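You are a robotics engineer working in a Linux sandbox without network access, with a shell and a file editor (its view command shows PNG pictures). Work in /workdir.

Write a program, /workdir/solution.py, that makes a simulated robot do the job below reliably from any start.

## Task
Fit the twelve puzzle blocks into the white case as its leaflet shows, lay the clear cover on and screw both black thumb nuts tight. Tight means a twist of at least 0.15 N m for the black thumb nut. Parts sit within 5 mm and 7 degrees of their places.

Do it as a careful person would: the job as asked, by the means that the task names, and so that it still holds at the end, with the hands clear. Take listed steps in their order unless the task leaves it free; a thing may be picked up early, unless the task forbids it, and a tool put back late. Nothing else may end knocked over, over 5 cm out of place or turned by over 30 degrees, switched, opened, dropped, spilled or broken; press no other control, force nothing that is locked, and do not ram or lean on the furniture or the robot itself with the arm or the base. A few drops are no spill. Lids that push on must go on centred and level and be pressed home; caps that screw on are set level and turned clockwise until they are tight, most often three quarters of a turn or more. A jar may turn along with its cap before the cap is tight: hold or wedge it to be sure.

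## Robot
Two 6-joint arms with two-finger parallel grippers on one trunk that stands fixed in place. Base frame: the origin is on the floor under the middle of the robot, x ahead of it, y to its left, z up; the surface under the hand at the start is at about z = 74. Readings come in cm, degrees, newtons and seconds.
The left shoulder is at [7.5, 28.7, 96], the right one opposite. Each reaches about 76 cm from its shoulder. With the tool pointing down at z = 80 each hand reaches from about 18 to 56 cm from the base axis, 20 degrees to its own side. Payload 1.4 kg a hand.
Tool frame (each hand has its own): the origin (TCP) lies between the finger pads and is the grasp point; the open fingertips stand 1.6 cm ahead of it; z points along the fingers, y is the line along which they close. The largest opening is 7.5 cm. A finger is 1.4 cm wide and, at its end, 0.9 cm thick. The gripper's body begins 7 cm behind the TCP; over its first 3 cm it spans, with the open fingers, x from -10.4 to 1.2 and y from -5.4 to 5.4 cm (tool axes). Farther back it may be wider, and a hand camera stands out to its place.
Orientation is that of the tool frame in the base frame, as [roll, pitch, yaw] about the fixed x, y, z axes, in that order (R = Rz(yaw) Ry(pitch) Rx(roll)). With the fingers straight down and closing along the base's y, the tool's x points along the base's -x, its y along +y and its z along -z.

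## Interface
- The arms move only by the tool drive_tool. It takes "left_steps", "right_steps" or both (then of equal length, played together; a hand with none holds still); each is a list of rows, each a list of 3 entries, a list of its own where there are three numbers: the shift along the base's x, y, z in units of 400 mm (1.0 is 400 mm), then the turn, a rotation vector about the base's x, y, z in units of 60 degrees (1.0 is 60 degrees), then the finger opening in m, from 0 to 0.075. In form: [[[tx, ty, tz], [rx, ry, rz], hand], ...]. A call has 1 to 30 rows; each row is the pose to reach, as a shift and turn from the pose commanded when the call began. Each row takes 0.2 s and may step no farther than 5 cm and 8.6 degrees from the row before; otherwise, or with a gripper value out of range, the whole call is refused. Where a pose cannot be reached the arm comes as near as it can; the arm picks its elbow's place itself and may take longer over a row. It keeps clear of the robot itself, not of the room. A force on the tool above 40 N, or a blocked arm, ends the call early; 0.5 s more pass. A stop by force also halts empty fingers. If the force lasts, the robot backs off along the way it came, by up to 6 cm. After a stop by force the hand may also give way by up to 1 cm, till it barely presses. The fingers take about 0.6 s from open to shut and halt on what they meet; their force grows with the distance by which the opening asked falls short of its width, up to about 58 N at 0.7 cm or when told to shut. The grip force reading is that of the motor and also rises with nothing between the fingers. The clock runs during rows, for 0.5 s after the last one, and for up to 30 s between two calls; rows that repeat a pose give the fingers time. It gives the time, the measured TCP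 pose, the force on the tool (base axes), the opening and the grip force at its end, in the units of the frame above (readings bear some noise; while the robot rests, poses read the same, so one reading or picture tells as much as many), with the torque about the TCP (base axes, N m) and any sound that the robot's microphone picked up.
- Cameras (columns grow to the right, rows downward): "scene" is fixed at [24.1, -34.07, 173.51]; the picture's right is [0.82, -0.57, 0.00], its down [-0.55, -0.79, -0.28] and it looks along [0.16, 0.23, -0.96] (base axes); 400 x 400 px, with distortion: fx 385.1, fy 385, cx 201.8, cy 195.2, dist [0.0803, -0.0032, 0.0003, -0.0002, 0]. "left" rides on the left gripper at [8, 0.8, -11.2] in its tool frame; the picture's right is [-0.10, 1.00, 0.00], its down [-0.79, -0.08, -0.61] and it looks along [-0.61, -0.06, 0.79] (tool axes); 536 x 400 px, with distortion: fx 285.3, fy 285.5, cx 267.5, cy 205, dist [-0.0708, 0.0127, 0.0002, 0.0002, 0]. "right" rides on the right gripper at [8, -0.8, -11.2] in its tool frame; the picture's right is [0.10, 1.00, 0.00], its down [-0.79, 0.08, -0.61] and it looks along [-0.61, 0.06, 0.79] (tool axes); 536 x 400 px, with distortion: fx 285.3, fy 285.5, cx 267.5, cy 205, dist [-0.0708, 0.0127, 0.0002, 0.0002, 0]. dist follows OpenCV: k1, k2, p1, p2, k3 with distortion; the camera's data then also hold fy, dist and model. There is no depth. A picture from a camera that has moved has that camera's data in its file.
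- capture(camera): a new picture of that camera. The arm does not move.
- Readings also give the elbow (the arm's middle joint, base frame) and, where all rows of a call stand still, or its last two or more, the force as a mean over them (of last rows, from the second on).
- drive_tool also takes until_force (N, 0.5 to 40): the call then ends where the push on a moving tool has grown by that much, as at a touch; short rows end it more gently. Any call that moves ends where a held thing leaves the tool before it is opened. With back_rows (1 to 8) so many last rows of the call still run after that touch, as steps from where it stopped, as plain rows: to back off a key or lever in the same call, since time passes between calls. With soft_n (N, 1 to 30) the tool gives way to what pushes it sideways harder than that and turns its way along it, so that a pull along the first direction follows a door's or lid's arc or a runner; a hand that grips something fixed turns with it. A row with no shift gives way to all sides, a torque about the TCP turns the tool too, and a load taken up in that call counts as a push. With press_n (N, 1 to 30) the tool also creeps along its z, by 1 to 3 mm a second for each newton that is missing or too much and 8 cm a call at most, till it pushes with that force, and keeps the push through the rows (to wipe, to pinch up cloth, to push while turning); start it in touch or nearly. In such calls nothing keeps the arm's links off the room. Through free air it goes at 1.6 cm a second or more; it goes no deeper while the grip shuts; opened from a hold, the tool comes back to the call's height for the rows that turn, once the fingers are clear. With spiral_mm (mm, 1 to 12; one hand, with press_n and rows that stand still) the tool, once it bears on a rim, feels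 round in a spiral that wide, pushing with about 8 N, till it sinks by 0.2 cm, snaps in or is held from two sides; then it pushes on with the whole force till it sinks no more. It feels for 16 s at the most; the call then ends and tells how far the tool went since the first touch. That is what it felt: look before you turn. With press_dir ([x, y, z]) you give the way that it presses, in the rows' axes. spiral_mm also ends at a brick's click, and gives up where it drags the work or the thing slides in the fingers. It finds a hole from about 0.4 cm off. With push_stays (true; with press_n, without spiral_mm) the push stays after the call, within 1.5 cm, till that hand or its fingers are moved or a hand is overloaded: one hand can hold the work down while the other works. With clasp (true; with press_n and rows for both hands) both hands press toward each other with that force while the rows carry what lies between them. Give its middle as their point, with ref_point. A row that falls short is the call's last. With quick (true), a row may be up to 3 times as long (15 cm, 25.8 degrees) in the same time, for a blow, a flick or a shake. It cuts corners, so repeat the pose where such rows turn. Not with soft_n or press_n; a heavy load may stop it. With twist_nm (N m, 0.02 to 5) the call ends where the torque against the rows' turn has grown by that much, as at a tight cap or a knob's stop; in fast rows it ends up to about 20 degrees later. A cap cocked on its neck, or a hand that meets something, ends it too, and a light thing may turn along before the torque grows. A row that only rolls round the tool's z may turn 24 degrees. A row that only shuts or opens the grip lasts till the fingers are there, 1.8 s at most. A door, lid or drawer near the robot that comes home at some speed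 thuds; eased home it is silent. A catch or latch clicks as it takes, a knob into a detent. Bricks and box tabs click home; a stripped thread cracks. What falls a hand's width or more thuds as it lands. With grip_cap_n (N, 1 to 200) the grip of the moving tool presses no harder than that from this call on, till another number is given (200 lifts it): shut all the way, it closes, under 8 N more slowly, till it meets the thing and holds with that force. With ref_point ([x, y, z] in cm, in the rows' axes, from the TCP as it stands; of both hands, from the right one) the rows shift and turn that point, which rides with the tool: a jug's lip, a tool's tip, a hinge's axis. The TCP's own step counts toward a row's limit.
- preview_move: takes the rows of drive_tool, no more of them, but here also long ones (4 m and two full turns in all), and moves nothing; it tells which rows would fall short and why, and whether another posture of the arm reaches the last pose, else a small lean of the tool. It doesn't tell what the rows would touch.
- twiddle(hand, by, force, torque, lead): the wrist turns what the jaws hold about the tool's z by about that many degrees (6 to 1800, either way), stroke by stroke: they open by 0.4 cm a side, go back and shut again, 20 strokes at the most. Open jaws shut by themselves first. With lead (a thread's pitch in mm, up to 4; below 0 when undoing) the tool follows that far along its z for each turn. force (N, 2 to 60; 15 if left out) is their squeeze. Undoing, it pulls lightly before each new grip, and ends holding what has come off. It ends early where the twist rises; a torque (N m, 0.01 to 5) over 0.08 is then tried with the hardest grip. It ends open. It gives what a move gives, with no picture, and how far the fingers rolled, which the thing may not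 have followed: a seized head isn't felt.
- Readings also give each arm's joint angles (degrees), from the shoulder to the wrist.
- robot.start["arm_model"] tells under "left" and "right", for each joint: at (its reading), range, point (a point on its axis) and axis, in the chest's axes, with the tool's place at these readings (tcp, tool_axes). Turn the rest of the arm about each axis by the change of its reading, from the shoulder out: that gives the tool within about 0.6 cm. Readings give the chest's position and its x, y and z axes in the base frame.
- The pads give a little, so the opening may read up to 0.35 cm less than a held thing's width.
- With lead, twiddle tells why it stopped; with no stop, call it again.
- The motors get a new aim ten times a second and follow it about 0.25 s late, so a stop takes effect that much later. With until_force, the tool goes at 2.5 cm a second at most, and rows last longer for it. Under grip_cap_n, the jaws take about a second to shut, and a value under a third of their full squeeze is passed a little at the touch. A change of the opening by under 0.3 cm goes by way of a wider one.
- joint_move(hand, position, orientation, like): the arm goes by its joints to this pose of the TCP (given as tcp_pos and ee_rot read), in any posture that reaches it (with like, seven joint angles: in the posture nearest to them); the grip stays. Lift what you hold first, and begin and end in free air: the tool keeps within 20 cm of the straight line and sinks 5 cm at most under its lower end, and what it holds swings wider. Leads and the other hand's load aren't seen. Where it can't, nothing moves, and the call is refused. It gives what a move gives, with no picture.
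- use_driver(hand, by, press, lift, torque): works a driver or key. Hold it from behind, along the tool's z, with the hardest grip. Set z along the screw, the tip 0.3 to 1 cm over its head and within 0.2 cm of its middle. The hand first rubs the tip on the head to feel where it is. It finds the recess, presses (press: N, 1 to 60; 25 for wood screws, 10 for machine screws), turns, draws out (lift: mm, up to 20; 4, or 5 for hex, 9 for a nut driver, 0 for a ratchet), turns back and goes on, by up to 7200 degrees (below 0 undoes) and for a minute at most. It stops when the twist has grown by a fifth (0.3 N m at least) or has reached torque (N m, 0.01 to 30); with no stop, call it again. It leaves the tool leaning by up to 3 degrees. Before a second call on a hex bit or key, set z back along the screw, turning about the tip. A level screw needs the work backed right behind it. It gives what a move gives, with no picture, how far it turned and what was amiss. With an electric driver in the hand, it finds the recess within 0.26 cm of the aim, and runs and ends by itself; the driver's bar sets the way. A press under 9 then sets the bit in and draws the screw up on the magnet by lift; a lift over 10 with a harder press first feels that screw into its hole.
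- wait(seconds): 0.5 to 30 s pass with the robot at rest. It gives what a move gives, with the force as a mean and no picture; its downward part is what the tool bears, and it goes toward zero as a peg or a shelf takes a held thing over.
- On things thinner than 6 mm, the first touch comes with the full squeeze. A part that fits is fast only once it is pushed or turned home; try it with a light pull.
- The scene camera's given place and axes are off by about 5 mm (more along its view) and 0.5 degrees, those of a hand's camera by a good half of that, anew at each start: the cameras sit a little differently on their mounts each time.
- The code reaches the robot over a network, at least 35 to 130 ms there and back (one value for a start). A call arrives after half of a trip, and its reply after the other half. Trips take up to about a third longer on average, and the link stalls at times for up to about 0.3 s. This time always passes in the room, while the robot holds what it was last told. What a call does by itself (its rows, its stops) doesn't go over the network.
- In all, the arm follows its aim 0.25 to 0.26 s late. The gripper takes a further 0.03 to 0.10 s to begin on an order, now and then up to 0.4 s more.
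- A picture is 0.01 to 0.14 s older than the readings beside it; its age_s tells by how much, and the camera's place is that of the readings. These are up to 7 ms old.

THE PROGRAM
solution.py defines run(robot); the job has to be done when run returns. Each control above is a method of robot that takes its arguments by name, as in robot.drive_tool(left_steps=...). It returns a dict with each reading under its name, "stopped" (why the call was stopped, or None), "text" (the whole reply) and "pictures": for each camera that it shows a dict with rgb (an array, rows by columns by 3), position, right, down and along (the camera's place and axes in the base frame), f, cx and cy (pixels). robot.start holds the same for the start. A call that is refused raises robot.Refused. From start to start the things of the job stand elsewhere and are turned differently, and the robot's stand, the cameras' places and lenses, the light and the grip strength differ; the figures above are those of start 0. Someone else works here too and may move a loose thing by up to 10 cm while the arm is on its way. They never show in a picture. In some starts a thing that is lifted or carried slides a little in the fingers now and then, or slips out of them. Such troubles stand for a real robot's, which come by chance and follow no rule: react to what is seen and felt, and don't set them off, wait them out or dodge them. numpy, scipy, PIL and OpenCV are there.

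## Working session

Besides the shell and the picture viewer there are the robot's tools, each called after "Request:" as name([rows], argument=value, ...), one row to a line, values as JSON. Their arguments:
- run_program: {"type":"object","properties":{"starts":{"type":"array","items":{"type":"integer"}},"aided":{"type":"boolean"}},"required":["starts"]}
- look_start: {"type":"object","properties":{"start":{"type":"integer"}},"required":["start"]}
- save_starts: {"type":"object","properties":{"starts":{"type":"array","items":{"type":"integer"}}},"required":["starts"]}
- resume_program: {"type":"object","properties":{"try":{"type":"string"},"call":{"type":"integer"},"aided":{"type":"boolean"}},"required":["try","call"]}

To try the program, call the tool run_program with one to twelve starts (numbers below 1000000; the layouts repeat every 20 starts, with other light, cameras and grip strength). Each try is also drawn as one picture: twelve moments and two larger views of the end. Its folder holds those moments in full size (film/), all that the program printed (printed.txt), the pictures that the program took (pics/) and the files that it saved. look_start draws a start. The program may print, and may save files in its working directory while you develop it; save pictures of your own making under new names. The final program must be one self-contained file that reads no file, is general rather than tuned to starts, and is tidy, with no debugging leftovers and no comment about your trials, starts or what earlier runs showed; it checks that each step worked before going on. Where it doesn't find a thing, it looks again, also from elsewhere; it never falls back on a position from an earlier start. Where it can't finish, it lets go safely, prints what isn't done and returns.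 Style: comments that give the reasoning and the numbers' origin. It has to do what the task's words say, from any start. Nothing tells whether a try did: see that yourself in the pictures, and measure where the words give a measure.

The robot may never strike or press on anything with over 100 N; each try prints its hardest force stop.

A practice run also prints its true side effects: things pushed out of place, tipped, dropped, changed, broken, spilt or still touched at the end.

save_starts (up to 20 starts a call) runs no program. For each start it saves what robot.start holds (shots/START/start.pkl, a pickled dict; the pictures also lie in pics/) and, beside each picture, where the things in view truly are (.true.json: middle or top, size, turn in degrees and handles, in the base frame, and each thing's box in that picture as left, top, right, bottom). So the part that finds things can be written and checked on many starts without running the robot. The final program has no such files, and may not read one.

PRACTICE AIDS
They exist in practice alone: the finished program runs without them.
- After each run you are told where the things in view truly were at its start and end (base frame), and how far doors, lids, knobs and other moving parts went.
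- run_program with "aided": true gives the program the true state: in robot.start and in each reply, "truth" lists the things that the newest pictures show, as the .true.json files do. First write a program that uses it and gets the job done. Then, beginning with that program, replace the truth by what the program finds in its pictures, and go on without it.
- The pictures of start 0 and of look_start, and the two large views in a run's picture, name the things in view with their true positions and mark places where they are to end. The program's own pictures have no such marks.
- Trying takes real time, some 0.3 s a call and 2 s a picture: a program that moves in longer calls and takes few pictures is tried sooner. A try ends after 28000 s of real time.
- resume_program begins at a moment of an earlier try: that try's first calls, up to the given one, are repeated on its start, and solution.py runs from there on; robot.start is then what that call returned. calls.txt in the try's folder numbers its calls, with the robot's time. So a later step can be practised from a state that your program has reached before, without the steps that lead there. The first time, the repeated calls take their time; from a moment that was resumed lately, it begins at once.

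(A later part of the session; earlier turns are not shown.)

```bash
cd /workdir; cat s/e_arm.py; cat s/f_plan.py
```

```text
# ---------------------------------------------------------------------------------------- arms

# Friction holds a joint up to 0.4 degrees off its aim and lets go with a jump, so small corrections
# only hunt. But a landing repeats to about 0.5 mm if all joints come from the same side, and if it
# comes down at 2 mm a row; it then ends 3.3 mm high. All this was measured in free air.
WIND_UP = np.array([0.5, -1, -1.5, 1, 0.7, 0.7])
USUAL_LEAD = np.array([0, 0, -0.33, 0, 0, 0])


class Trouble(Exception):
    """A step did not work out as planned."""


class Stopped(Trouble):
    """The robot ended a move early."""


class Arm:
    """One arm: its readings, what it was last told, and how far the readings are from the truth."""

    # Spread of the errors: each joint's zero, the sag of the links under their weight, the pose of
    # the shoulder and of the gripper, and last what these miss in the present posture.
    SPREAD = np.r_[[3.0] * 6, [0.7] * 4, [0.3] * 3, [0.007] * 3, [0.25] * 3, [0.005] * 3,
                   [0.06] * 3, [0.002] * 3]

    def __init__(self, robot, side):
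        self.robot, self.side = robot, side
        self.errors = np.zeros(len(self.SPREAD))
        self.slot = self.bench_blueness = None
        self.read(robot.start)
        self.q_seen, self.commanded, self.lead = self.q, self.read_pose, USUAL_LEAD
        self.aimed_opening = float(np.clip(self.opening, 0, 7.5))
        camera = read_camera(robot.capture(camera=side)['pictures'][side])
        self.mount = self.told_mount = inverse(self.read_pose) @ camera

    def read(self, reply):
        roll, pitch, yaw = reply[self.side + '_ee_rot']
        self.read_pose = pose(rz(yaw) @ ry(pitch) @ rx(roll), reply[self.side + '_tcp_pos'])
        self.q = backward(self.side, self.read_pose)
        self.opening = reply[self.side + '_grip_width']
        self.force = np.array(reply[self.side + '_ft_force'])
        self.moment = np.array(reply[self.side + '_moment'])

    def adapt_to(self, views):
        """Finds how the camera sits on the hand, and how the bench looks in its colour cast."""
        self.mount = fit_mount(views, self.told_mount)
        bench = grid(np.arange(33, 53), np.arange(-26, 27), [TABLE])[:, :, 0]
        samples = []
        for view in views:
            view.hide_hand()
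            camera = self.true_pose(view.q, self.errors) @ self.mount
            pixels = view.project(apply(inverse(camera), bench))
            samples.append(sample(view.blueness(), pixels)[view.labels_at(pixels) == BENCH])
        # The case, the cover and the leaflet are all bluer than the bench.
        self.bench_blueness = np.percentile(np.concatenate(samples), 30)

    @staticmethod
    def joint_errors(q, errors):
        upper, fore, wrist = np.sin(link_angles(q))
        return errors[:6] + [0, errors[6] * upper + errors[7] * fore, errors[8] * fore,
                             errors[9] * wrist, 0, 0]

    def mountings(self, errors):
        """The errors of the chain's foot and of its end, as poses to multiply it with."""
        shoulder = pose(np.eye(3), SHOULDERS[self.side])
        return nudged(shoulder, errors[10:16]) @ inverse(shoulder), nudged(np.eye(4), errors[16:22])

    def true_pose(self, q, errors):
        foot, end = self.mountings(errors)
        return nudged(foot @ forward(self.side, q + self.joint_errors(q, errors)) @ end, errors[22:])

    @property
    def pose(self):
        return self.true_pose(self.q, self.errors)

    def joints_for(self, T):
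        """The joint readings at which the tool is truly at T."""
        foot, end = self.mountings(self.errors)
        true = backward(self.side, inverse(foot) @ nudged(T, -self.errors[22:]) @ inverse(end))
        return true - self.joint_errors(true - self.errors[:6], self.errors)

    def picture(self):
        return View(self.robot.capture(camera=self.side)['pictures'][self.side], self)

    @property
    def aim(self):
        return backward(self.side, self.commanded)

    def play(self, aims, opening=None, **options):
        """Commands a list of joint angles, a row each."""
        if min(map(joint_margin, aims)) < min(0, joint_margin(self.aim) - 0.1):
            raise Trouble('the %s arm does not reach that far' % self.side)
        if opening is not None:
            self.aimed_opening = float(np.clip(opening, 0, 7.5))
        poses = [self.commanded]
        for q in aims:
            start, twist = poses[-1], gap(poses[-1], forward(self.side, q))
            # A row may step 5 cm and 8.6 degrees at most.
            n = int(max(np.linalg.norm(twist[:3]) / 4.8, np.degrees(np.linalg.norm(twist[3:])) / 8.3)) + 1
            poses += [nudged(start, twist * (k + 1) / n) for k in range(n)]
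        while len(poses) > 1:
            # A rotation vector tells the way round only for less than half a turn.
            turned = np.cumsum([angle_between(a, b) for a, b in zip(poses, poses[1:31])])
            steps = [gap(self.commanded, T) for T in poses[1:1 + np.sum(turned < 175)]]
            rows = [[(step[:3] / 40).tolist(), (np.degrees(step[3:]) / 60).tolist(),
                     self.aimed_opening / 100] for step in steps]
            reply = self.robot.drive_tool(**{self.side + '_steps': rows}, **options)
            self.read(reply)
            poses = poses[len(rows):]
            self.commanded = poses[0]
            stopped = reply['stopped'] or ('out of reach' if 'out of reach' in reply['text'] else None)
            if stopped:
                self.commanded = self.read_pose
                raise Stopped('the %s arm did not get there (%s)' % (self.side, stopped))

    def follow(self, path, opening=None, **options):
        """Drives through joint angles, and rests at the last."""
        self.play([*path, path[-1]], opening, **options)

    def line_to(self, T, step=1.0, start=None):
        """Joint readings that take the tool to T along a straight line, step cm apart."""
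        start = self.pose if start is None else start
        twist = gap(start, T)
        n = int(max(np.linalg.norm(twist[:3]), np.degrees(np.linalg.norm(twist[3:])) / 3) / step) + 1
        return [self.joints_for(nudged(start, twist * (k + 1) / n)) for k in range(n)]

    def slide(self, T, step):
        self.follow(self.line_to(T, step))

    def swing(self, T, opening=None):
        self.follow(joint_line(self.side, self.q, self.joints_for(T)), opening)

    def land(self, T):
        """Comes down the last centimetre to a pose in free air, and learns from what it misses."""
        top = shifted(nudged(T, self.lead), UP)
        q = self.joints_for(top)
        self.follow([q + WIND_UP] * 3 + [q] + self.line_to(shifted(top, -UP), 0.2, top))
        self.lead = self.lead + 0.6 * gap(self.pose, T)

    def lower(self, T, step=0.2):
        """Goes on from a landing, with the joints kept as taut as they are."""
        self.follow(self.line_to(nudged(T, self.lead), step, self.true_pose(self.aim, self.errors)))

    def shake(self, radius):
        """Circles and twists about its aim, to free what has caught on an edge."""
        T = self.true_pose(self.aim, self.errors)
        self.follow([self.joints_for(nudged(T, size * radius * np.array(
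            [np.cos(k), np.sin(k), 0, 0, 0, 0.1 * np.sin(0.6 * k)])))
            for k, size in enumerate(np.interp(range(20), (0, 3, 12, 19), (0.4, 1, 1, 0)))])

    def turn(self, path, twist):
        """Follows a path; True if it was ended by the twist growing that much."""
        try:
            self.follow(path, twist_nm=twist)
        except Stopped as stop:
            if 'torque' in str(stop):
                return True
            raise
        return False

    def miss(self, T, points):
        """How far sideways some points on the tool are from where they would be at T."""
        return np.linalg.norm((apply(T, points) - apply(self.pose, points))[:, :2], axis=1).max()

    def grip(self, opening):
        self.play([self.aim], opening)


# ------------------------------------------------------------------------------------ planning

def hand_points(opening):
    """Points over the hand in the tool frame, each with the room that it needs round it.

    The fingers are taken 1.4 cm wide and 0.9 cm thick at least, as the robot's description has it.
    """
    points = []
    for z in [*np.arange(TIP, -1.2, -0.4), -2, -3, -4, -5, -6]:
        x0, x1, thickness = (np.interp(-z, -FINGER[:, 0], FINGER[:, i]) for i in (1, 2, 3))
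        for x in np.linspace(min(x0, -0.7), 0.7, 4):
            points += [[x, s * (opening / 2 + y), z, 0.25 * max(0, -z - 1)]
                       for s in (-1, 1) for y in (0, max(thickness, 0.9))]
    palm = grid(np.linspace(-10.4, 1.2, 5), np.linspace(-5.4, 5.4, 5), [-7, -10], [1.0])
    camera_and_motor = [[8.5, 0, -12, 4], [4, 0, -13, 3], [-4.4, 0, -13, 5.5], [-4.4, 0, -17, 5.5]]
    return np.vstack([points, palm.reshape(-1, 4), camera_and_motor])


HAND_SHUT = hand_points(0)
HAND_GROWTH = hand_points(1) - HAND_SHUT


def surface_points(shape):
    """Points along the edges of a shape, no more than 5 mm apart."""
    return np.vstack([np.linspace(a, b, int(np.linalg.norm(b - a) / 0.5) + 1, endpoint=False)
                      for a, b in shape.edges[:, :2]])


PARKED_HAND = Shape(BLACK, [[[-11, -6, -30], [11, 6, 2]]])


def parking(arm, bench):
    """Out of the other arm's way. The rack leaves less room on the left than there is on the right."""
    y = -38 if arm.side == 'right' else 24 if bench is None else np.clip(bench[1, 3] + 35, 24, 42)
    return pose(rz(bearing([22, y] - SHOULDERS[arm.side][:2])) @ DOWN, (22, y, 97))


class Obstacles:
    """Everything that an arm has to keep clear of, but for some things."""

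    def __init__(self, world, arm, without=()):
        other = world.arms[arm is world.arms[0]]
        self.bodies = world.fixtures() + [(PARKED_HAND, parking(other, world.bench))]
        for thing in world.known():
            if thing not in without and not thing.holder:
                self.bodies += [(shape, thing.local) for shape in
                                ([COVER, COVER_PLATE] if thing.shape is COVER else [thing.shape])]
        self.inverses = [inverse(T) for _, T in self.bodies]
        self.middles = np.array([T[:3, 3] for _, T in self.bodies])
        self.radii = np.array([shape.radius + np.abs([shape.low[2], shape.high[2]]).max()
                               for shape, _ in self.bodies])

    def room(self, points, needed=0, most=2.0):
        """The least distance from some points to any obstacle, up to most."""
        needed = np.broadcast_to(needed, len(points))
        near = np.linalg.norm(points[:, None] - self.middles, axis=2) - needed[:, None] \
            < self.radii + most
        for i in np.nonzero(near.any(0))[0]:
            local = apply(self.inverses[i], points[near[:, i]])
            most = min(most, (self.bodies[i][0].distances(local) - needed[near[:, i]]).min())
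        return most

    def clearance(self, arm, q, tool, opening, load=None):
        """Room left round an arm in a pose. A load is a set of points in the tool frame."""
        hand = HAND_SHUT + opening * HAND_GROWTH
        elbow, pitch, yaw = joint_points(arm.side, q + arm.errors[:6])
        points = np.vstack([apply(tool, hand[:, :3]), np.linspace(elbow, pitch, 5), yaw])
        needed = np.r_[hand[:, 3], [5.0] * 6]
        if load is not None:
            points, needed = np.vstack([points, apply(tool, load)]), np.r_[needed, np.zeros(len(load))]
        return min(self.room(points, needed), (points[:, 2] - needed).min() - TABLE)

    def lowest(self, arm, tool, opening):
        """How far above a tool pose the fingers have to stay, to open without touching anything."""
        q, height = backward(arm.side, tool), 0
        while height < 3:
            lack = 0.08 - self.clearance(arm, q, shifted(tool, height * UP), opening)
            if lack < 0.005:
                break
            height += max(lack, 0.1)
        return height

    def route(self, arm, goal, opening, load):
        """Joint readings for a way to a tool pose that keeps 1.5 cm of room, or None."""
        points = None if load is None else apply(load.local, surface_points(load.shape))
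        ends = [(arm.q, arm.pose), (arm.joints_for(goal), goal)]
        if joint_margin(ends[1][0]) < 1:
            return None
        # Near either end the room can be no more than it is there.
        rooms = [self.clearance(arm, q, T, opening, points) - 0.15 for q, T in ends]

        def free(q):
            T = arm.true_pose(q, arm.errors)
            needed = min(1.5, *(room + 0.25 * distance(T, end) for room, (_, end) in zip(rooms, ends)))
            return self.clearance(arm, q, T, opening, points) >= needed

        def drawn_back(T, up, back):
            inward = unit((SHOULDERS[arm.side] - T[:3, 3]) * [1, 1, 0])
            steps = [up * UP] * (up > 0) + [up * UP + back * inward] * (back > 0)
            return [arm.joints_for(shifted(T, step)) for step in steps]

        detours = [(0, 0), (2.5, 0), (5, 0), (3, 6), (9, 0), (6, 6), (3, 13), (7, 13), (12, 18)]
        for first, last in sorted(itertools.product(detours, repeat=2), key=np.sum):
            corners = [arm.q, *drawn_back(arm.pose, *first), *drawn_back(goal, *last)[::-1], ends[1][0]]
            if min(map(joint_margin, corners[1:])) < 1:
                continue
            legs = [joint_line(arm.side, a, b) for a, b in zip(corners, corners[1:])]
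            checks = [q for a, b, leg in zip(corners, corners[1:], legs)
                      for q in np.linspace(a, b, 2 * len(leg))[1:]]
            if all(free(q) for q in checks[::5] + checks):
                return [q for leg in legs for q in leg]
        return None


class Grasp:
    """A way to hold a thing: the tool's pose in the thing's frame, and the width between the pads."""

    def __init__(self, shape, middle, width, yaw, tilt, depth, cost):
        R = rz(yaw) @ ry(-tilt) @ DOWN
        # The pads are to meet the thing round that middle, with their lowest corner at that depth.
        corner = R @ [0.57 * np.sign(tilt), 0, TIP]
        sideways = (R @ [-0.15, 0, TIP - 0.3])[:2]
        self.tool = pose(R, [*(middle - sideways), shape.high[2] - depth - corner[2]])
        self.width, self.yaw, self.tilt, self.depth = width, yaw, tilt, depth
        self.cost = cost + (tilt / 25) ** 2
        self.opening, self.release = min(width + 1.4, 7.5), width + 0.5
        self.squared = self.tool

    def holds(self, opening):
        """The pads give, so the opening reads up to 0.35 cm under the width."""
        return abs(opening - self.width + 0.15) < 0.45


TILTS = (0, 12, -12, 22, 32, 42)        # leaning the fingers outward adds up to 17 cm of reach


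def block_grasps(block):
    """Grasps across every straight run of cells that leave the fingers clear of the block."""
    grasps = []
    for yaw in 0, 90, 180, 270:
        turn = rz(yaw)[:2, :2]
        cells = np.round(block.cells @ turn, 2)         # x along the pads, y from pad to pad
        runs = set()
        for x, y in cells:
            line = set(cells[cells[:, 0] == x, 1])
            low = high = y
            while round(low - CELL, 2) in line:
                low = round(low - CELL, 2)
            while round(high + CELL, 2) in line:
                high = round(high + CELL, 2)
            runs.add((x, low, high))
        for x, low, high in sorted(runs):
            width = high - low + CELL - 0.1
            for shift, tilt in itertools.product((0, -0.3, 0.3), TILTS if width < 7 else ()):
                off_centre = abs(x + shift - cells[:, 0].mean())
                grasp = Grasp(block, turn @ [x + shift, (low + high) / 2], width, yaw, tilt,
                              0.7 + max(0, tilt - 12) / 60, 0.25 * off_centre ** 2 + abs(shift) + 0.3 * (width > 6))
                if all(block.distances(apply(grasp.tool, (HAND_SHUT + w * HAND_GROWTH)[:, :3])).min()
                       > 0.12 for w in (width + 0.3, grasp.opening)):
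                    grasps.append(grasp)
    return grasps


@functools.cache
def grasps_for(shape):
    if shape is NUT:
        return [Grasp(NUT, np.zeros(2), NUT_WIDTH, yaw, tilt, 0.9, 0)
                for yaw in range(0, 360, 15) for tilt in TILTS]
    if shape is COVER:
        return [Grasp(COVER, np.zeros(2), 4.4 if yaw % 180 else 1.4, yaw, tilt, 1.4, 0)
                for yaw in (0, 90, 180, 270) for tilt in TILTS]
    return block_grasps(shape)


def joint_strain(q):
    """What speaks against a posture. A nearly straight elbow has no reach left to correct with."""
    if joint_margin(q) < 3 or q[2] < 29:
        return np.inf
    return (max(0, 20 - joint_margin(q)) / 12) ** 2 + (max(0, 43 - q[2]) / 6) ** 2


def strain(arm, tool):
    """What speaks against working at a tool pose and above it; infinite if it is out of reach."""
    return max(joint_strain(arm.joints_for(shifted(tool, up * UP))) for up in (0, 4.5))


def least_strain(arm, tool):
    """A quick guess at the strain that errs on the low side."""
    return joint_strain(arm.joints_for(tool))


def cheapest(options, guess, cost, limit=np.inf):
    """The least cost under a limit and its option, or (limit, None). Guesses must be low."""
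    best = None
    for bound, option in sorted(((guess(*option), option) for option in options), key=lambda pair: pair[0]):
        if bound >= limit:
            break
        found = cost(*option)
        if found < limit:
            limit, best = found, option
    return limit, best


class Planner:
    """Chooses the arm and the grasp for a thing, and a stop on the bench if one grasp will not do."""

    def __init__(self, world, thing, failed=()):
        self.world, self.thing, self.failed = world, thing, failed
        self.obstacles = {arm: Obstacles(world, arm, [thing]) for arm in world.arms}
        self.holds = list(itertools.product(world.arms, grasps_for(thing.shape)))

    @staticmethod
    def guess(arm, grasp, T):
        return grasp.cost / 2 + least_strain(arm, T @ grasp.tool)

    def on_bench(self, arm, grasp, T):
        """Cost of taking or leaving the thing at a pose."""
        tool = T @ grasp.tool
        room = self.obstacles[arm].clearance(arm, backward(arm.side, tool), tool, grasp.opening)
        if room < 0.2:
            return np.inf
        return (grasp.cost / 2 + strain(arm, tool) + (max(0, 0.7 - room) / 0.4) ** 2
                + self.distrust(arm, grasp))

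    def distrust(self, arm, grasp):
        """Holds like those that led to trouble are tried last."""
        return sum(0.7 + (other is grasp) for hand, other in self.failed
                   if hand is arm and other in grasps_for(self.thing.shape)
                   and (other.yaw, other.tilt) == (grasp.yaw, grasp.tilt))

    def in_case(self, arm, grasp, T):
        """Cost of leaving the thing at a pose. The less it has to drop, the better."""
        tool = T @ grasp.tool
        height = self.obstacles[arm].lowest(arm, tool, grasp.release)
        if height > 1.25:
            return np.inf
        # A leaning hand sees the case at a flat angle.
        return grasp.cost / 2 + strain(arm, tool) + 1.5 * height ** 2 + (max(grasp.tilt, 0) / 18) ** 2

    def few_best(self, poses, cost):
        """(cost, arm, grasp) of the ten best holds that differ in arm, heading or tilt."""
        groups = {}
        for (arm, grasp), T in itertools.product(self.holds, poses):
            groups.setdefault((arm, grasp.yaw, grasp.tilt), []).append((arm, grasp, T))
        best = []
        for group in sorted(groups.values(), key=lambda group: group[0][1].tilt ** 2):
            found, option = cheapest(group, self.guess, cost, best[9][0] if len(best) > 9 else np.inf)
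            if option:
                best = sorted(best + [(found, *option[:2])], key=lambda entry: entry[0])[:10]
        return best

    def stops(self, period):
        """Free poses on the front part of the bench."""
        shape, obstacles = self.thing.shape, self.obstacles[self.world.arms[0]]
        radius = (COVER_PLATE if shape is COVER else shape).radius
        rim = np.c_[circle(radius / 2, 6), np.full(6, 0.4)]
        spots = grid(np.arange(-28, -6, 3), np.arange(-28, 29, 3.5), [0]).reshape(-1, 3)
        return [level(*spot, yaw) for spot in apply(self.world.bench, spots)
                if obstacles.room(spot + rim, radius / 2) > 0.8
                for yaw in range(0, period, 30)]

    def next_move(self, goals):
        """(arm, grasp, where to, whether that is a goal), or None if the thing cannot be taken."""
        here = self.thing.local
        least, move = cheapest(
            [(*hold, goal) for hold in self.holds for goal in goals],
            lambda arm, grasp, T: self.guess(arm, grasp, here) + self.guess(arm, grasp, T),
            lambda arm, grasp, T: self.on_bench(arm, grasp, here) + self.in_case(arm, grasp, T))
        if least < 3.5:
            return *move, True
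        first, second = self.few_best([here], self.on_bench), self.few_best(goals, self.in_case)

        def via(T, cost):
            legs = [cheapest(holds, lambda known, arm, grasp: known + self.guess(arm, grasp, T),
                             lambda known, arm, grasp: known + cost(arm, grasp, T))
                    for holds in (first, second)]
            # The first leg needs no precision, so it counts for less. Where no second leg is to
            # be had, a stop near the case is still a step forward.
            return (2 + 0.5 * legs[0][0] + min(legs[1][0], 50 + distance(T, goals[0]))
                    + distance(T, here) / 100), legs[0][1]

        shape = self.thing.shape
        _, stop = cheapest([(T,) for T in self.stops(360)], lambda T: via(T, self.guess)[0],
                           lambda T: via(T, self.on_bench)[0] - 0.3, least)
        if stop:
            return *via(stop[0], self.on_bench)[1][1:], stop[0], False
        return move and (*move, True)

    def resting_place(self, arm):
        """A free pose on the bench for the thing as an arm is holding it now."""
        hold, here = inverse(self.thing.local), self.thing.pose

        def guess(T):
            return least_strain(arm, T @ hold) + distance(T, here) / 20 + angle_between(T, here) / 120

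        def cost(T):
            tool = T @ hold
            room = self.obstacles[arm].clearance(arm, backward(arm.side, tool), tool, arm.opening + 1)
            return guess(T) + strain(arm, tool) + 3 * max(0, 0.5 - room) ** 0.5

        _, best = cheapest([(T,) for T in self.stops(360)], guess, cost)
        if best is None:
            raise Trouble('there is no place to put down the %s' % self.thing.name)
        return best[0]

    def strokes(self):
        """The arm, the grasp and the falling headings, 8 degrees apart, for turning a nut."""
        options = []
        for arm, tilt in itertools.product(self.world.arms, (0, 8, 16)):
            grasp = Grasp(NUT, np.zeros(2), NUT_WIDTH, 0, tilt, 0.9, 0)
            middle = self.thing.local[:3, 3]
            yaws = bearing(middle - SHOULDERS[arm.side]) + np.arange(96, -97, -8)
            costs = np.array([self.on_bench(arm, grasp, level(*middle, yaw)) for yaw in yaws])
            for n, first in itertools.product((21, 16, 11, 8), range(len(yaws))):
                if first + n <= len(yaws):
                    options.append((costs[first:first + n].max() + 42 / n + tilt / 10,
                                    arm, grasp, yaws[first:first + n]))
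        cost, *best = min(options, key=lambda option: option[0])
        if cost == np.inf:
            raise Trouble('the %s cannot be turned where it is' % self.thing.name)
        return best
```

```bash
cd /workdir; cat s/g_job.py s/h_job.py
```

```text
# --------------------------------------------------------------------------- looking and handling

def tool_at(x, y, z, yaw=0.0, tilt=0.0):
    return pose(rz(yaw) @ ry(-tilt) @ DOWN, (x, y, z))


# First looks of the left arm (x, y, z, yaw, tilt, opening); the right one mirrors them. They are
# high and near enough to clear the leaflet and the rack wherever those stand, and they vary all
# joints, which shows up the errors of each.
FIRST_LOOKS = [(24, 22, 97, 0, 0, 7.5), (26, 6, 97, -15, 0, 1.5), (39, 2, 94, 50, 0, 7.5),
               (41, 22, 95, 10, 0, 1.5), (38, 19, 93, -85, 12, 7.5), (41, 10, 91, -10, 18, 4.0)]
FINGERTIPS = np.array([[0, -1.5, TIP], [0, 1.5, TIP]])


class Worker:
    """The skills that do not depend on what is being built. One arm works while the other waits."""

    def __init__(self, robot):
        self.arms = [Arm(robot, 'left'), Arm(robot, 'right')]
        self.world = World(self.arms)
        self.case, self.things = self.world.case, self.world.things
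        self.active = self.grasp = None
        self.failed = []        # (thing, arm, grasp) that led to trouble

    @property
    def load(self):
        return next((thing for thing in self.things.values() if thing.holder), None)

    def travel(self, arm, goal, opening=None):
        """Goes to a tool pose through free air, drawing up and back as far as need be."""
        if self.active is not arm:
            self.park()
        self.active, arm.lead = arm, USUAL_LEAD
        opening = arm.aimed_opening if opening is None else opening
        path = Obstacles(self.world, arm).route(arm, goal, max(opening, arm.opening), self.load)
        if path is None:
            raise Trouble('there is no free way for the %s arm' % arm.side)
        arm.follow(path, opening)

    def park(self):
        if self.active:
            self.travel(self.active, parking(self.active, self.world.bench))
        self.active = None

    def look(self, arm):
        view = arm.picture()
        view.hide_hand()
        self.world.observe(view)

    def survey(self):
        """Finds the errors of the arms and cameras, and what lies where."""
        views = []
        for arm in self.arms:
            arm.slide(parking(arm, None), 3)
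        for arm, side in zip(self.arms, (1, -1)):
            own = []
            for x, y, z, yaw, tilt, opening in FIRST_LOOKS:
                arm.swing(tool_at(x, side * y, z, side * yaw, tilt), opening)
                own.append(arm.picture())
            arm.swing(parking(arm, None))
            arm.adapt_to(own)
            views.append(own)
        views = [view for pair in zip(*views) for view in pair]
        self.world.take_survey(views)
        if self.case.local is None:
            raise Trouble('the case was not found')
        self.world.leaflet, self.world.bench = find_bench(views, self.case.local)
        for arm in self.arms:
            arm.swing(parking(arm, self.world.bench))

    def find(self, thing):
        """Looks over the bench, from where the thing was last, till it is found."""
        spots = apply(self.world.bench, grid((7, -8, -24), (29, -29, 14, -14, 0), [0]).reshape(-1, 3))
        spots = [spot for spot in spots if self.world.within_bench(spot)]
        if thing.local is not None:
            last = thing.local[:3, 3]
            spots = [last, last] + sorted(spots, key=lambda spot: np.linalg.norm(spot - last))
        for i, spot in enumerate(2 * spots):
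            if thing.sure:
                return
            self.look_at(spot, (0, 30, -30)[(i + i // len(spots)) % 3])
        if not thing.sure:
            raise Trouble('the %s was not found' % thing.name)

    def look_at(self, spot, side):
        """Takes a picture, from about that side, with a spot just clear of the shut fingers."""
        shape, leaflet = self.world.fixtures()[0]
        turns = sorted((0, 15, -15, 30, -30, 50, -50), key=lambda turn: abs(turn - side))
        for arm in sorted(self.arms, key=lambda arm: np.linalg.norm(spot - SHOULDERS[arm.side])):
            obstacles = Obstacles(self.world, arm)
            azimuth = bearing(spot - SHOULDERS[arm.side])
            for away, turn, tilt in itertools.product((25, 33), turns, (5, 18, 30)):
                R = tool_at(0, 0, 0, azimuth + turn, tilt)[:3, :3]
                eye = spot - away * R @ ry(-20) @ UP
                tool = pose(R, eye - R @ arm.mount[:3, 3])
                hidden = cast([(shape, shifted(leaflet, -eye))], (spot - eye)[None])[0][0] < 1
                if not hidden and strain(arm, tool) < 2 \
                        and obstacles.clearance(arm, arm.joints_for(tool), tool, 0) > 1.9:
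                    self.travel(arm, tool, 0.3)
                    return self.look(arm)
        return None

    def line_up(self, arm, target, points, within, check):
        """Lands till some points on the tool are near enough to where they would be at target()."""
        for attempt in range(5):
            arm.land(target())
            self.look(arm)
            check()
            note('lined', 10 * (arm.pose - target())[:3, 3], 'miss %.2f' % (10 * arm.miss(target(), points())))
            if arm.miss(target(), points()) < within * 1.25 ** attempt:
                return
        raise Trouble('the %s hand could not be lined up' % arm.side)

    def pick(self, arm, thing, grasp):
        def above(height):
            return shifted(thing.local @ grasp.tool, height * UP)

        def check():
            if not thing.sure or distance(thing.local, planned) > 1 \
                    or angle_between(thing.local, planned) > 10 and not thing.shape.is_round:
                raise Trouble('the %s is not where it was' % thing.name)

        planned, clear, self.grasp = thing.local, grasp.depth + 0.7, grasp
        self.travel(arm, above(clear + 3), grasp.opening)
        self.look(arm)
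        check()
        self.line_up(arm, lambda: above(clear), lambda: FINGERTIPS, 0.14, check)
        arm.lower(above(0))
        note('down', 10 * (arm.pose - above(0))[:3, 3])
        lying = inverse(arm.pose) @ thing.local
        arm.grip(0)
        note('gripped %.2f' % arm.opening)
        if not grasp.holds(arm.opening):
            thing.sure = False
            raise Trouble('the %s was not gripped' % thing.name)
        # The pads centre the thing between them and square it up.
        local = inverse(grasp.squared)
        local[[0, 2], 3] = lying[[0, 2], 3] if grasp.squared is grasp.tool else local[[0, 2], 3]
        thing.holder, rise = arm, 2.8 + 1.5 * thing.in_case
        thing.in_case = False
        self.world.reset(thing, local, 0.08, 1, flat=False)
        arm.slide(shifted(arm.pose, rise * UP), 0.7)
        self.look(arm)

    def let_go(self, arm):
        """Opens no more than it takes, so the fingers touch no neighbour, and rises."""
        arm.grip(self.grasp.release)
        arm.slide(shifted(arm.pose, 3.8 * UP), 0.7)
        self.look(arm)

    def set_down(self, arm, thing, spot):
        def above(height):
            return shifted(spot @ inverse(thing.local), height * UP)

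        self.travel(arm, above(2.5))
        self.look(arm)
        arm.land(above(1))
        arm.lower(above(-0.05))
        resting = level(*thing.pose[:2, 3], TABLE, heading(thing.pose))
        thing.holder = None
        self.world.reset(thing, resting, 0.2, 2)
        self.let_go(arm)

    def fetch(self, thing, goals):
        """Picks a thing up in a way that suits one of its goals in the case; gives arm and goal."""
        for _ in range(4):
            self.find(thing)
            move = Planner(self.world, thing, self.failed).next_move(
                [self.case.local @ goal for goal in goals])
            if move is None:
                raise Trouble('the %s is out of reach' % thing.name)
            arm, grasp, target, final = move
            goal = inverse(self.case.local) @ target
            note('MOVE', thing.name, arm.side, 'w %.1f yaw %d tilt %d' % (grasp.width, grasp.yaw, grasp.tilt), None if final else target[:2, 3])
            self.pick(arm, thing, grasp)
            if final:
                return arm, goal
            self.set_down(arm, thing, target)
        raise Trouble('no way was found to hold the %s for its place' % thing.name)

    def poke(self, start, way):
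        """Pushes with the shut fingertips: from a point in the case's frame, by a shift in it."""
        def tool(hold, shift):
            return self.case.local @ shifted(hold, start + shift)

        # The fingers push with their flat front or with a side; their back is sloped.
        holds = [pose(R, -R @ [0, 0, TIP]) for turn in (180, 90, -90) for tilt in (0, 12, 22)
                 for R in [tool_at(0, 0, 0, bearing(way) + turn, tilt)[:3, :3]]]
        obstacles = {arm: Obstacles(self.world, arm) for arm in self.arms}

        def cost(arm, hold):
            T = tool(hold, 0)
            room = obstacles[arm].clearance(arm, backward(arm.side, T), T, 0)
            return strain(arm, T) + ((180 - lean(hold)) / 12) ** 2 if room > 0.1 else np.inf

        _, best = cheapest(list(itertools.product(self.arms, holds)), lambda arm, hold: 0, cost)
        if best is None:
            return False
        arm, hold = best
        note('POKE', arm.side, start, way)
        self.travel(arm, tool(hold, 3.5 * UP), 0)
        self.look(arm)
        self.line_up(arm, lambda: tool(hold, 1.5 * UP), lambda: FINGERTIPS / 3, 0.1, lambda: None)
        arm.lower(tool(hold, 0))
        arm.lower(tool(hold, way), 0.1)
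        # Friction leaves the hand a millimetre or two short.
        for _ in range(3 if way[:2].any() else 0):
            short = (tool(hold, way) - arm.pose)[:3, 3] @ self.case.local[:3, :3] @ unit(way)
            note('short %.2f' % (10 * short))
            if short < 0.04:
                break
            arm.lead = arm.lead + np.r_[self.case.local[:3, :3] @ unit(way) * 0.8 * short, 0, 0, 0]
            arm.lower(tool(hold, way), 0.1)
        arm.lower(tool(hold, 0.3 * UP))
        arm.slide(shifted(arm.pose, 3.5 * UP), 0.7)
        self.look(arm)
        return True

    def recover(self):
        """After trouble, gets back to empty hands in free air."""
        arm, thing = self.active, self.load
        if arm is None:
            return
        if thing and not self.grasp.holds(arm.opening):
            fallen = level(*thing.pose[:2, 3], TABLE, heading(thing.pose))
            thing.holder, thing.sure = None, False
            self.world.reset(thing, fallen, 3, 20)
        if not self.load and arm.aimed_opening < arm.opening - 0.3:
            arm.grip(arm.opening + 0.8)
        if arm.pose[2, 3] < TABLE + 6:
            arm.slide(shifted(arm.pose, 3.5 * UP), 0.7)
        self.look(arm)
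        if self.load:
            self.set_down(arm, thing, Planner(self.world, thing).resting_place(arm))


# ------------------------------------------------------------------------------------- the job

# A nut slips 6 mm onto its stud and then takes six turns of 1 mm. Once it bears on the cover, the
# twist grows by about 0.01 N m a degree, and a stop on twist comes up to 10 degrees late.
NUT_START = STUD_TOP - 0.6
TWIST = 0.25


class Job(Worker):
    def tool_for(self, thing, goal, height=0.0):
        """Where the tool has to be to hold a thing that high over a place in the case."""
        return shifted(self.case.local @ goal @ inverse(thing.local), height * UP)

    def in_case_frame(self, thing):
        return inverse(self.case.local) @ thing.pose

    def off_goal(self, thing, goals):
        """How far a thing's corners are from the nearest of its goals: (sideways, upward) at most."""
        shape, T = COVER_PLATE if thing.shape is COVER else thing.shape, self.in_case_frame(thing)
        if shape.is_round:
            goals = [level(*goal[:3, 3], heading(T)) for goal in goals]
        return min((np.linalg.norm(offsets[:, :2], axis=1).max(), offsets[:, 2].max()) for goal in goals
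                   for offsets in [apply(T, shape.corners) - apply(goal, shape.corners)])

    def twist_off(self, thing, goal):
        twist = gap(goal, inverse(self.case.local) @ thing.pose)
        return np.r_[10 * twist[:3], np.degrees(twist[3:])]

    def put_in(self, thing, goals, rim, points, slack):
        """Fetches a thing and lowers it to one of its goals, as far as the fingers may go.

        It can first touch something at rim above the goal. Its points are what has to line up.
        """
        def check():
            if not (thing.sure and self.case.sure):
                raise Trouble('the %s or the case was lost from sight' % thing.name)

        arm, goal = self.fetch(thing, goals)
        for _ in range(2):
            self.travel(arm, self.tool_for(thing, goal, rim + 2))
            self.look(arm)
            check()
            self.line_up(arm, lambda: self.tool_for(thing, goal, rim + 0.35),
                         lambda: apply(thing.local, points), 0.07, check)
            lowest = Obstacles(self.world, arm).lowest(arm, self.tool_for(thing, goal), self.grasp.release)
            if lowest > rim - 0.4:
                raise Trouble('the %s has slid too far in the fingers' % thing.name)
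            arm.lower(self.tool_for(thing, goal, lowest - 0.1 * (lowest == 0)))
            for shake in 0.2, 0.35, 0:
                self.look(arm)
                note('in hand', thing.name, 'lowest %.1f' % (10 * lowest), self.twist_off(thing, goal), 'F', arm.force)
                if thing.sure and self.off_goal(thing, [goal])[1] < lowest + slack:
                    place = self.in_case_frame(thing)
                    self.world.put_in_case(thing, level(*place[:2, 3], goal[2, 3], heading(place)), 0.15, 2)
                    self.let_go(arm)
                    note('PLACED', thing.name, thing.sure, self.twist_off(thing, goal))
                    return
                if not shake or not thing.sure or lean(self.in_case_frame(thing)) > 8:
                    break
                arm.shake(shake)
            arm.slide(shifted(arm.pose, (rim + 1.5 - lowest) * UP), 0.7)
            self.look(arm)
        raise Trouble('the %s did not go in' % thing.name)

    def persist(self, step, tries):
        """Repeats a step till it reports that nothing is left to do, putting up with trouble."""
        for _ in range(tries):
            try:
                if self.load:
                    self.recover()
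                if step():
                    return
            except Trouble as trouble:
                print('Trying again, as %s.' % trouble)
                note('TROUBLE', trouble)
                self.failed.append((self.active, self.grasp))
                try:
                    self.recover()
                except Trouble as more:
                    note('TROUBLE in recovery', more)
                    continue
        raise Trouble('a step kept failing')

    # ---- the blocks

    def bulges(self, block):
        """Where a block in the case stands out of its cells: (how far, its place, the way out)."""
        home = min(places_for(block.shape), key=lambda goal: self.off_goal(block, [goal]))
        T, found = self.in_case_frame(block), []
        for point, normal in block.shape.sides:
            there, normal = apply(home, point), home[:3, :3] @ normal
            found.append(((apply(T, point) - there) @ normal, there, normal))
        return sorted(found, key=lambda bulge: -bulge[0])

    def fit_block(self, block):
        """One step toward having a block in its place. True if it already is."""
        goals = places_for(block.shape)
        self.find(block)
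        aside, proud = self.off_goal(block, goals)
        if aside < 1.3 and proud < 0.25:
            # The next block's lead-in pushes aside what is up to 2 mm in its way.
            for bulge, there, out in self.bulges(block):
                if bulge > 0.19 and self.poke(there + (bulge + 1.3) * out + 1.1 * UP, -(bulge + 0.6) * out):
                    return False
            if aside < 0.45:
                return True
        elif aside < 0.6 and proud < 1.2:
            T = self.in_case_frame(block)
            tops = apply(T, np.c_[block.shape.cells, np.full(5, BLOCK_HEIGHT)])
            if self.poke(tops[tops[:, 2].argmax()] + 0.6 * UP, -(proud + 1.8) * UP):
                return False
        self.put_in(block, goals, BLOCK_HEIGHT, block.shape.corners, 0.35)
        return False

    # ---- the cover

    def lay_cover(self):
        cover, goals = self.world.cover, [level(0, 0, BOSS, yaw) for yaw in (0, 180)]
        self.find(cover)
        aside, proud = self.off_goal(cover, goals)
        if aside < 0.5 and proud < 0.6:
            return True
        self.put_in(cover, goals, STUD_TOP - BOSS, np.array([[STUD_X, 0, 0], [-STUD_X, 0, 0]]), 0.5)
        return False

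    # ---- the nuts

    def nut_on(self, stud):
        return next((nut for nut in self.world.nuts if nut.sure and nut.in_case
                     and np.linalg.norm(self.in_case_frame(nut)[:2, 3] - [stud, 0]) < 0.3), None)

    def screw_nut(self, stud):
        for nut in self.world.nuts:
            self.find(nut)
        nut = self.nut_on(stud)
        if nut:
            return self.tighten(nut, stud)
        nut = min((nut for nut in self.world.nuts if nut is not self.nut_on(-stud)),
                  key=lambda nut: nut.local[0, 3])
        self.put_in(nut, [level(stud, 0, NUT_START, yaw) for yaw in range(0, 360, 30)],
                    STUD_TOP - NUT_START, np.zeros((1, 3)), 0.3)
        return False

    def tighten(self, nut, stud):
        """Turns a nut clockwise, stroke by stroke, till two in a row are stopped by its twist."""
        arm, self.grasp, yaws = Planner(self.world, nut, self.failed).strokes()

        def tool(yaw, hold, down=0.0):
            return level(*nut.local[:3, 3] - down * UP, yaw) @ hold

        def arc(yaws, hold, down=0.0):
            return [arm.joints_for(tool(yaw, hold, down)) for yaw in yaws]

        hold, stops = self.grasp.tool, 0
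        note('TURN', arm.side, yaws[0], yaws[-1], self.grasp.tilt)
        self.travel(arm, tool(yaws[0], hold, -4.5), self.grasp.opening)
        self.look(arm)
        self.line_up(arm, lambda: tool(yaws[0], hold, -1.6), lambda: FINGERTIPS, 0.14, lambda: None)
        arm.lower(tool(yaws[0], hold))
        for stroke in range(5000 // int(yaws[0] - yaws[-1]) + 4):
            self.look(arm)
            if self.nut_on(stud) is not nut:
                raise Trouble('the %s is not on its stud' % nut.name)
            height = self.in_case_frame(nut)[2, 3] - BOSS - PLATE
            if stops == 2:
                arm.slide(shifted(arm.pose, 4.5 * UP), 0.7)
                if height > 0.2:
                    raise Trouble('the %s has jammed above the cover' % nut.name)
                return True
            arm.grip(0)
            if not self.grasp.holds(arm.opening):
                raise Trouble('the %s was not gripped' % nut.name)
            # The case is loose and would turn along at 0.2 N m. Aiming 2 cm too low presses it on
            # the bench with 11 N, and it then stands 0.4 N m. The first stroke only finds the thread.
            down = 2.0 if stroke else 0.5
            held = inverse(level(*nut.local[:3, 3], yaws[0])) @ arm.pose
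            held = pose(hold[:3, :3], held[:3, 3])
            arm.follow([arm.joints_for(tool(yaws[0], held, down * k / 3)) for k in (1, 2, 3)])
            turn = np.arange(yaws[0], yaws[0] - 60, -3)[1:] if stops else yaws[1:]
            stopped = arm.turn(arc(turn, held, down), TWIST + 0.05 * stops)
            stops = stops + 1 if stopped else 0
            reached = yaws[0] + wrap(heading(arm.pose @ inverse(held)) - yaws[0] + 90) - 90
            note('stroke', stroke, 'height %.2f' % (10 * height), 'turned %.0f' % (yaws[0] - reached), stopped, 'M', arm.moment, 'F', arm.force)
            arm.follow(arc([reached], held))
            arm.grip(self.grasp.opening)
            self.world.disturb(self.case, 0.1, 1.5)
            self.world.screwed(nut, (yaws[0] - reached) / 3600)
            arm.follow(arc([yaw for yaw in yaws[::-1] if yaw > reached] or yaws[:1], hold))
        raise Trouble('the %s does not get tight' % nut.name)

    def steps(self):
        """(what it does, the step, how often it may be tried) in the order of the leaflet."""
        blocks = [self.things[letter] for letter in ORDER]
        for n, block in enumerate(blocks, 1):
            # Those that are in already may have been pushed aside, so they are checked again.
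            yield ('fit the ' + block.name, lambda n=n: all(map(self.fit_block, blocks[:n])), 14)
        yield 'lay the cover on', self.lay_cover, 8
        for stud, which in (STUD_X, 'first'), (-STUD_X, 'second'):
            yield 'screw the %s nut tight' % which, functools.partial(self.screw_nut, stud), 10


def run(robot):
    job = Job(robot)
    left = list(job.steps())
    try:
        job.survey()
        for thing in job.things.values():
            job.persist(lambda: job.find(thing) or True, 2)
        while left:
            job.persist(*left[0][1:])
            left.pop(0)
            dump()
    except Trouble as trouble:
        print('Giving up, as %s. Not done: %s.' % (trouble, '; '.join(step[0] for step in left)))
    job.park()
```

```bash
cd /workdir; cat dev.py mock.py mkstate.py lg.py ed.py tr.py
```

```text
# ---- development wrapper (not part of the final program)
import pickle, time, traceback, copy, sys
np.set_printoptions(precision=2, suppress=True, linewidth=200)
DEV = dict(log=[], pics=0, t0=time.time(), job=None, lines=[], time=0, truth=None)
def note(*a):
    DEV['lines'].append('%6.1f #%d p%d ' % (DEV['time'], DEV.get('calls', 0), DEV['pics']) + ' '.join(str(x) for x in a))
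class Spy:
    def __init__(s, robot):
        s.r = robot; s.start = robot.start; s.Refused = robot.Refused
    def __getattr__(s, name):
        def call(**kw):
            o = getattr(s.r, name)(**kw)
            DEV['calls'] = DEV.get('calls', 0) + 1
            DEV['time'] = o.get('time', DEV['time'])
            if name == 'capture': DEV['pics'] += 1
            if o.get('truth'): DEV['truth'] = o['truth']
            e = {k: v for k, v in o.items() if k != 'pictures'}
            if o.get('pictures'): e['pictures'] = {c: {k: v for k, v in p.items() if k != 'rgb'} for c, p in o['pictures'].items()}
            DEV['log'].append(dict(kind='call', n=DEV['calls'], pic=DEV['pics'], name=name, kw=kw, o=e))
            if o.get('stopped'): note('STOPPED', name, o['stopped'])
            return o
        return call
def snapshot(w):
    return dict(P=w.P.astype(np.float32), leaflet=w.leaflet, bench=w.bench,
                arms=[{k: copy.deepcopy(v) for k, v in vars(a).items() if k != 'robot'} for a in w.arms],
                things={n: dict({k: copy.deepcopy(v) for k, v in vars(t).items() if k not in ('shape', 'holder', 'seen_in', 'grasp')}, holder=t.holder and t.holder.side) for n, t in w.things.items()})
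_vinit = View.__init__
def vinit(s, picture, arm):
    _vinit(s, picture, arm); s.n = DEV['pics']
View.__init__ = vinit
_commit = Fit.commit
def commit(s):
    DEV['txt'] = ' '.join('%s%s%d/%d' % (t.name[:2], '*' if t in s.fresh else ':', a * 100, n) for t, (a, n) in getattr(s, 'support', {}).items())
    _commit(s)
Fit.commit = commit
_observe = World.observe
def observe(w, view, *a, **k):
    before = snapshot(w); t = time.process_time(); r = _observe(w, view, *a, **k)
    DEV['log'].append(dict(kind='look', n=view.n, side=view.arm.side, q=view.q, opening=view.opening, args=(a, k), before=before, after=dict(snapshot(w), P=None)))
    note('look', view.n, view.arm.side[0], a or k or '', '%.1fs' % (time.process_time() - t), DEV['txt'])
    return r
World.observe = observe
def dump():
    pickle.dump(DEV['log'], open('log.pkl', 'wb')); open('notes.txt', 'w').write('\n'.join(DEV['lines']) + '\n')
def wrapped(body):
    def run(robot):
        try: body(Spy(robot))
        except Exception: note(traceback.format_exc()); print(traceback.format_exc()[-900:])
        finally: dump(); print('sim %.0f real %.0f cpu %.0f pics %d' % (DEV['time'], time.time() - DEV['t0'], time.process_time(), DEV['pics']))
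    return run
"""Kinematic stand-in for the robot and the vision: only to check the logic."""
import sys,pickle,glob,time,traceback
for f in sorted(glob.glob('/workdir/s/?_*.py')): exec(compile(open(f).read(),f,'exec'))
from tr import truth
np.set_printoptions(precision=2,suppress=True,linewidth=200)
NAMES=dict(straight='I',squat='P',branched='Y',corner='V',elbow='L',cross='X',forked='F',zigzag='Z',arch='U',hammer='T',stair='W',stepped='N')
NOTES=[]
def note(*a): NOTES.append(' '.join(map(str,a)))
BENCH_AT=pickle.load(open('bench.pkl','rb'))
class Mock:
    class Refused(Exception): pass
    def __init__(s,n):
        s.start=pickle.load(open(f'shots/{n}/start.pkl','rb'));s.o={k:v for k,v in s.start.items() if k!='pictures'};s.cmd={};s.q={};s.t=0;s.pics=0;s.n=n
        for side in 'left','right':
            r,p,y=s.o[side+'_ee_rot'];s.cmd[side]=pose(rz(y)@ry(p)@rx(r),s.o[side+'_tcp_pos']);s.q[side]=backward(side,s.cmd[side])
    def capture(s,camera): s.pics+=1;return dict(pictures=s.start['pictures'])
    def drive_tool(s,**k):
        side='left' if 'left_steps' in k else 'right';T0=last=s.cmd[side];rows=k[side+'_steps'];assert len(rows)<=30
        for a,b,g in rows:
            T=nudged(T0,np.r_[np.array(a)*40,np.radians(np.array(b)*60)]);assert distance(T,last)<=5 and angle_between(T,last)<=8.6 and 0<=g<=.075;last=T
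            q=backward(side,T)
            if joint_margin(q)<-1: note('LIMIT',q)
            s.q[side]=np.clip(s.q[side],q-FRICTION,q+FRICTION)
        s.cmd[side]=T;T=forward(side,s.q[side]);s.t+=.55+.2*len(rows)
        from scipy.spatial.transform import Rotation
        s.o[side+'_ee_rot']=Rotation.from_matrix(T[:3,:3]).as_euler('xyz',degrees=True);s.o[side+'_tcp_pos']=T[:3,3]
        s.o[side+'_grip_width']=g*100 if g>0 else s.width;return dict(s.o,stopped=None,text='')
def make(n):
    r=Mock(n);job=Job(r);w=job.world;T=truth(n)
    f=lambda t,y=None:level(*t['centre'][:2],74,t['yaw'] if y is None else -90+wrap(t['yaw']+90,180))
    for m,k in NAMES.items(): w.things[k].local=f(T[m])
    w.case.local=f(T['puzzle case'],1);w.cover.local=f(T['window cover'],1)
    for m,t in zip(('first nut','second nut'),T['nuts']): w.things[m].local=f(t)
    for t in w.things.values(): t.sure=True
    x,y,yb=BENCH_AT[n];w.leaflet,w.bench=level(x,y,74),level(x,yb,74)
    for a in job.arms: a.slide(parking(a,w.bench),3)
    def look(arm): r.pics+=1
    job.look=look;pick=job.pick
    def p(arm,thing,grasp): r.width=grasp.width-.15;pick(arm,thing,grasp)
    job.pick=p
    return r,job
if __name__=='__main__':
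  for n in map(int,sys.argv[1:]):
    r,job=make(n);t0=time.time();o='';NOTES.clear()
    for k in ORDER:
        try: job.fit_block(job.things[k])
        except Trouble as e:
            note('MOVE',k,'!!',str(e).replace(' ','_'));b=job.things[k];b.holder=None;b.local=job.case.local@b.shape.home
    print(n,'cpu %.0f sim %.0f pics %d'%(time.time()-t0,r.t,r.pics),' '.join((lambda w:w[1]+':'+(w[3] if w[2]=='!!' else w[2][0]+w[8]+('' if w[9]=='None' else 's')))(l.split()) for l in NOTES if l.startswith('MOVE')),[l for l in NOTES if 'LIMIT' in l][:1])
"""mkstate.py RUN PIC -> x/state.py (restore(robot) gives the job as it was just before that look); prints the call to resume at."""
import sys,zlib,base64
from lg import *
r=Run(sys.argv[1]);n=int(sys.argv[2]);e=[e for e in r.looks if e['n']==n][0]
s=base64.b64encode(zlib.compress(pickle.dumps((e['before'],e['side'])))).decode()
open('x/state.py','w').write('''import zlib, base64
STATE = %r
def restore(robot):
    snap, side = pickle.loads(zlib.decompress(base64.b64decode(STATE)))
    job = Job(robot); w = job.world
    for arm, d in zip(job.arms, snap['arms']): arm.__dict__.update(d); arm.read(robot.start)
    w.P = snap['P'].astype(float); w.P += 1e-9 * np.diag(np.diag(w.P) > 0); w.leaflet, w.bench = snap['leaflet'], snap['bench']
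    for n, d in snap['things'].items():
        w.things[n].__dict__.update(d); w.things[n].holder = {None: None, 'left': job.arms[0], 'right': job.arms[1]}[d['holder']]
    job.active = job.arms[side == 'right']; job.look(job.active)
    return job, job.active
'''%s)
print(os.path.basename(r.dir),'call',r.caps[n-1]['n'])
"""Offline access to a run's log."""
import sys,pickle,glob,json,os
from PIL import Image
for f in sorted(glob.glob('/workdir/s/?_*.py')): exec(compile(open(f).read(),f,'exec'))
exec(open('/workdir/dbg.py').read())
class Run:
    def __init__(s,name):
        s.dir=sorted(glob.glob('/workdir/runs/%s_start%s*'%tuple(name.split('_'))),key=len)[0];s.log=pickle.load(open(s.dir+'/log.pkl','rb'))
        s.calls=[e for e in s.log if e['kind']=='call'];s.looks=[e for e in s.log if e['kind']=='look']
        s.files=[f for f in sorted(glob.glob(s.dir+'/pics/*.png'),key=lambda f:int(os.path.basename(f).split('_')[0])) if not os.path.basename(f).startswith('000')]
        s.caps=[e for e in s.calls if e['name']=='capture']
    def picture(s,n):
        p=dict(list(s.caps[n-1]['o']['pictures'].values())[0]);p['rgb']=np.array(Image.open(s.files[n-1]).convert('RGB'));return p
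    def world(s,snap):
        arms=[]
        for d in snap['arms']:
            a=Arm.__new__(Arm);a.__dict__.update({k:(v.copy() if hasattr(v,'copy') else v) for k,v in d.items()});arms.append(a)
        w=World(arms);w.leaflet=snap['leaflet'];w.bench=snap.get('bench')
        if snap['P'] is not None: w.P=snap['P'].astype(float)
        for n,d in snap['things'].items():
            w.things[n].__dict__.update(d);w.things[n].holder={None:None,'left':arms[0],'right':arms[1]}[d['holder']]
        return w
    def look(s,n,which='before',k=-1):
        e=[e for e in s.looks if e['n']==n][k];w=s.world(e[which]);a=w.arms[e['side']=='right']
        a.opening=e['opening'];v=View(s.picture(n),a);v.hide_hand();v.n=n;return w,v,e
    def overlay(s,n,scale=2):
        w,v,e=s.look(n,'after');f=Fit(w,v);v.camera=f.camera();v.near=f.bodies();im=np.ascontiguousarray(draw(v,scale))
        cv2.putText(im,str(n),(4,16),0,.55,(255,255,0),2);return im
    def crop(s,n,scale=2,half=(130,110)):
        w,v,e=s.look(n,'after');im=s.overlay(n,scale);u=(v.size-v.project(apply(inverse(v.arm.mount),np.array([0,0,2.5]))))*scale
        h=np.array(half)*scale;im=np.pad(im,((500,500),(500,500),(0,0)));x,y=(u+500).astype(int);im=np.ascontiguousarray(im[y-int(h[1]):y+int(h[1]),x-int(h[0]):x+int(h[0])])
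        cv2.putText(im,str(n),(4,16),0,.55,(255,255,0),2);return im
def sub(f,a,b):
    f='/workdir/s/'+f+'.py';s=open(f).read();assert s.count(a)==1,(f,a[:60],s.count(a));open(f,'w').write(s.replace(a,b))
def between(f,a,b,new):
    f='/workdir/s/'+f+'.py';s=open(f).read();assert s.count(a)==1,(f,a,s.count(a));i=s.index(a);j=s.index(b,i+1) if b else len(s);open(f,'w').write(s[:i]+new+s[j:])
import json,pickle
def truth(s):
    T={}
    for c in ['scene','left','right']:
        for t in json.load(open(f'/workdir/shots/{s}/pics/000_{c}.true.json'))['things']:
            n=t['name'].replace(' puzzle block','')
            if 'nut' in n:
                T.setdefault('nuts',[])
                if not any(q['centre']==t['centre'] for q in T['nuts']): T['nuts'].append(t)
            else: T[n]=t
    return T
```

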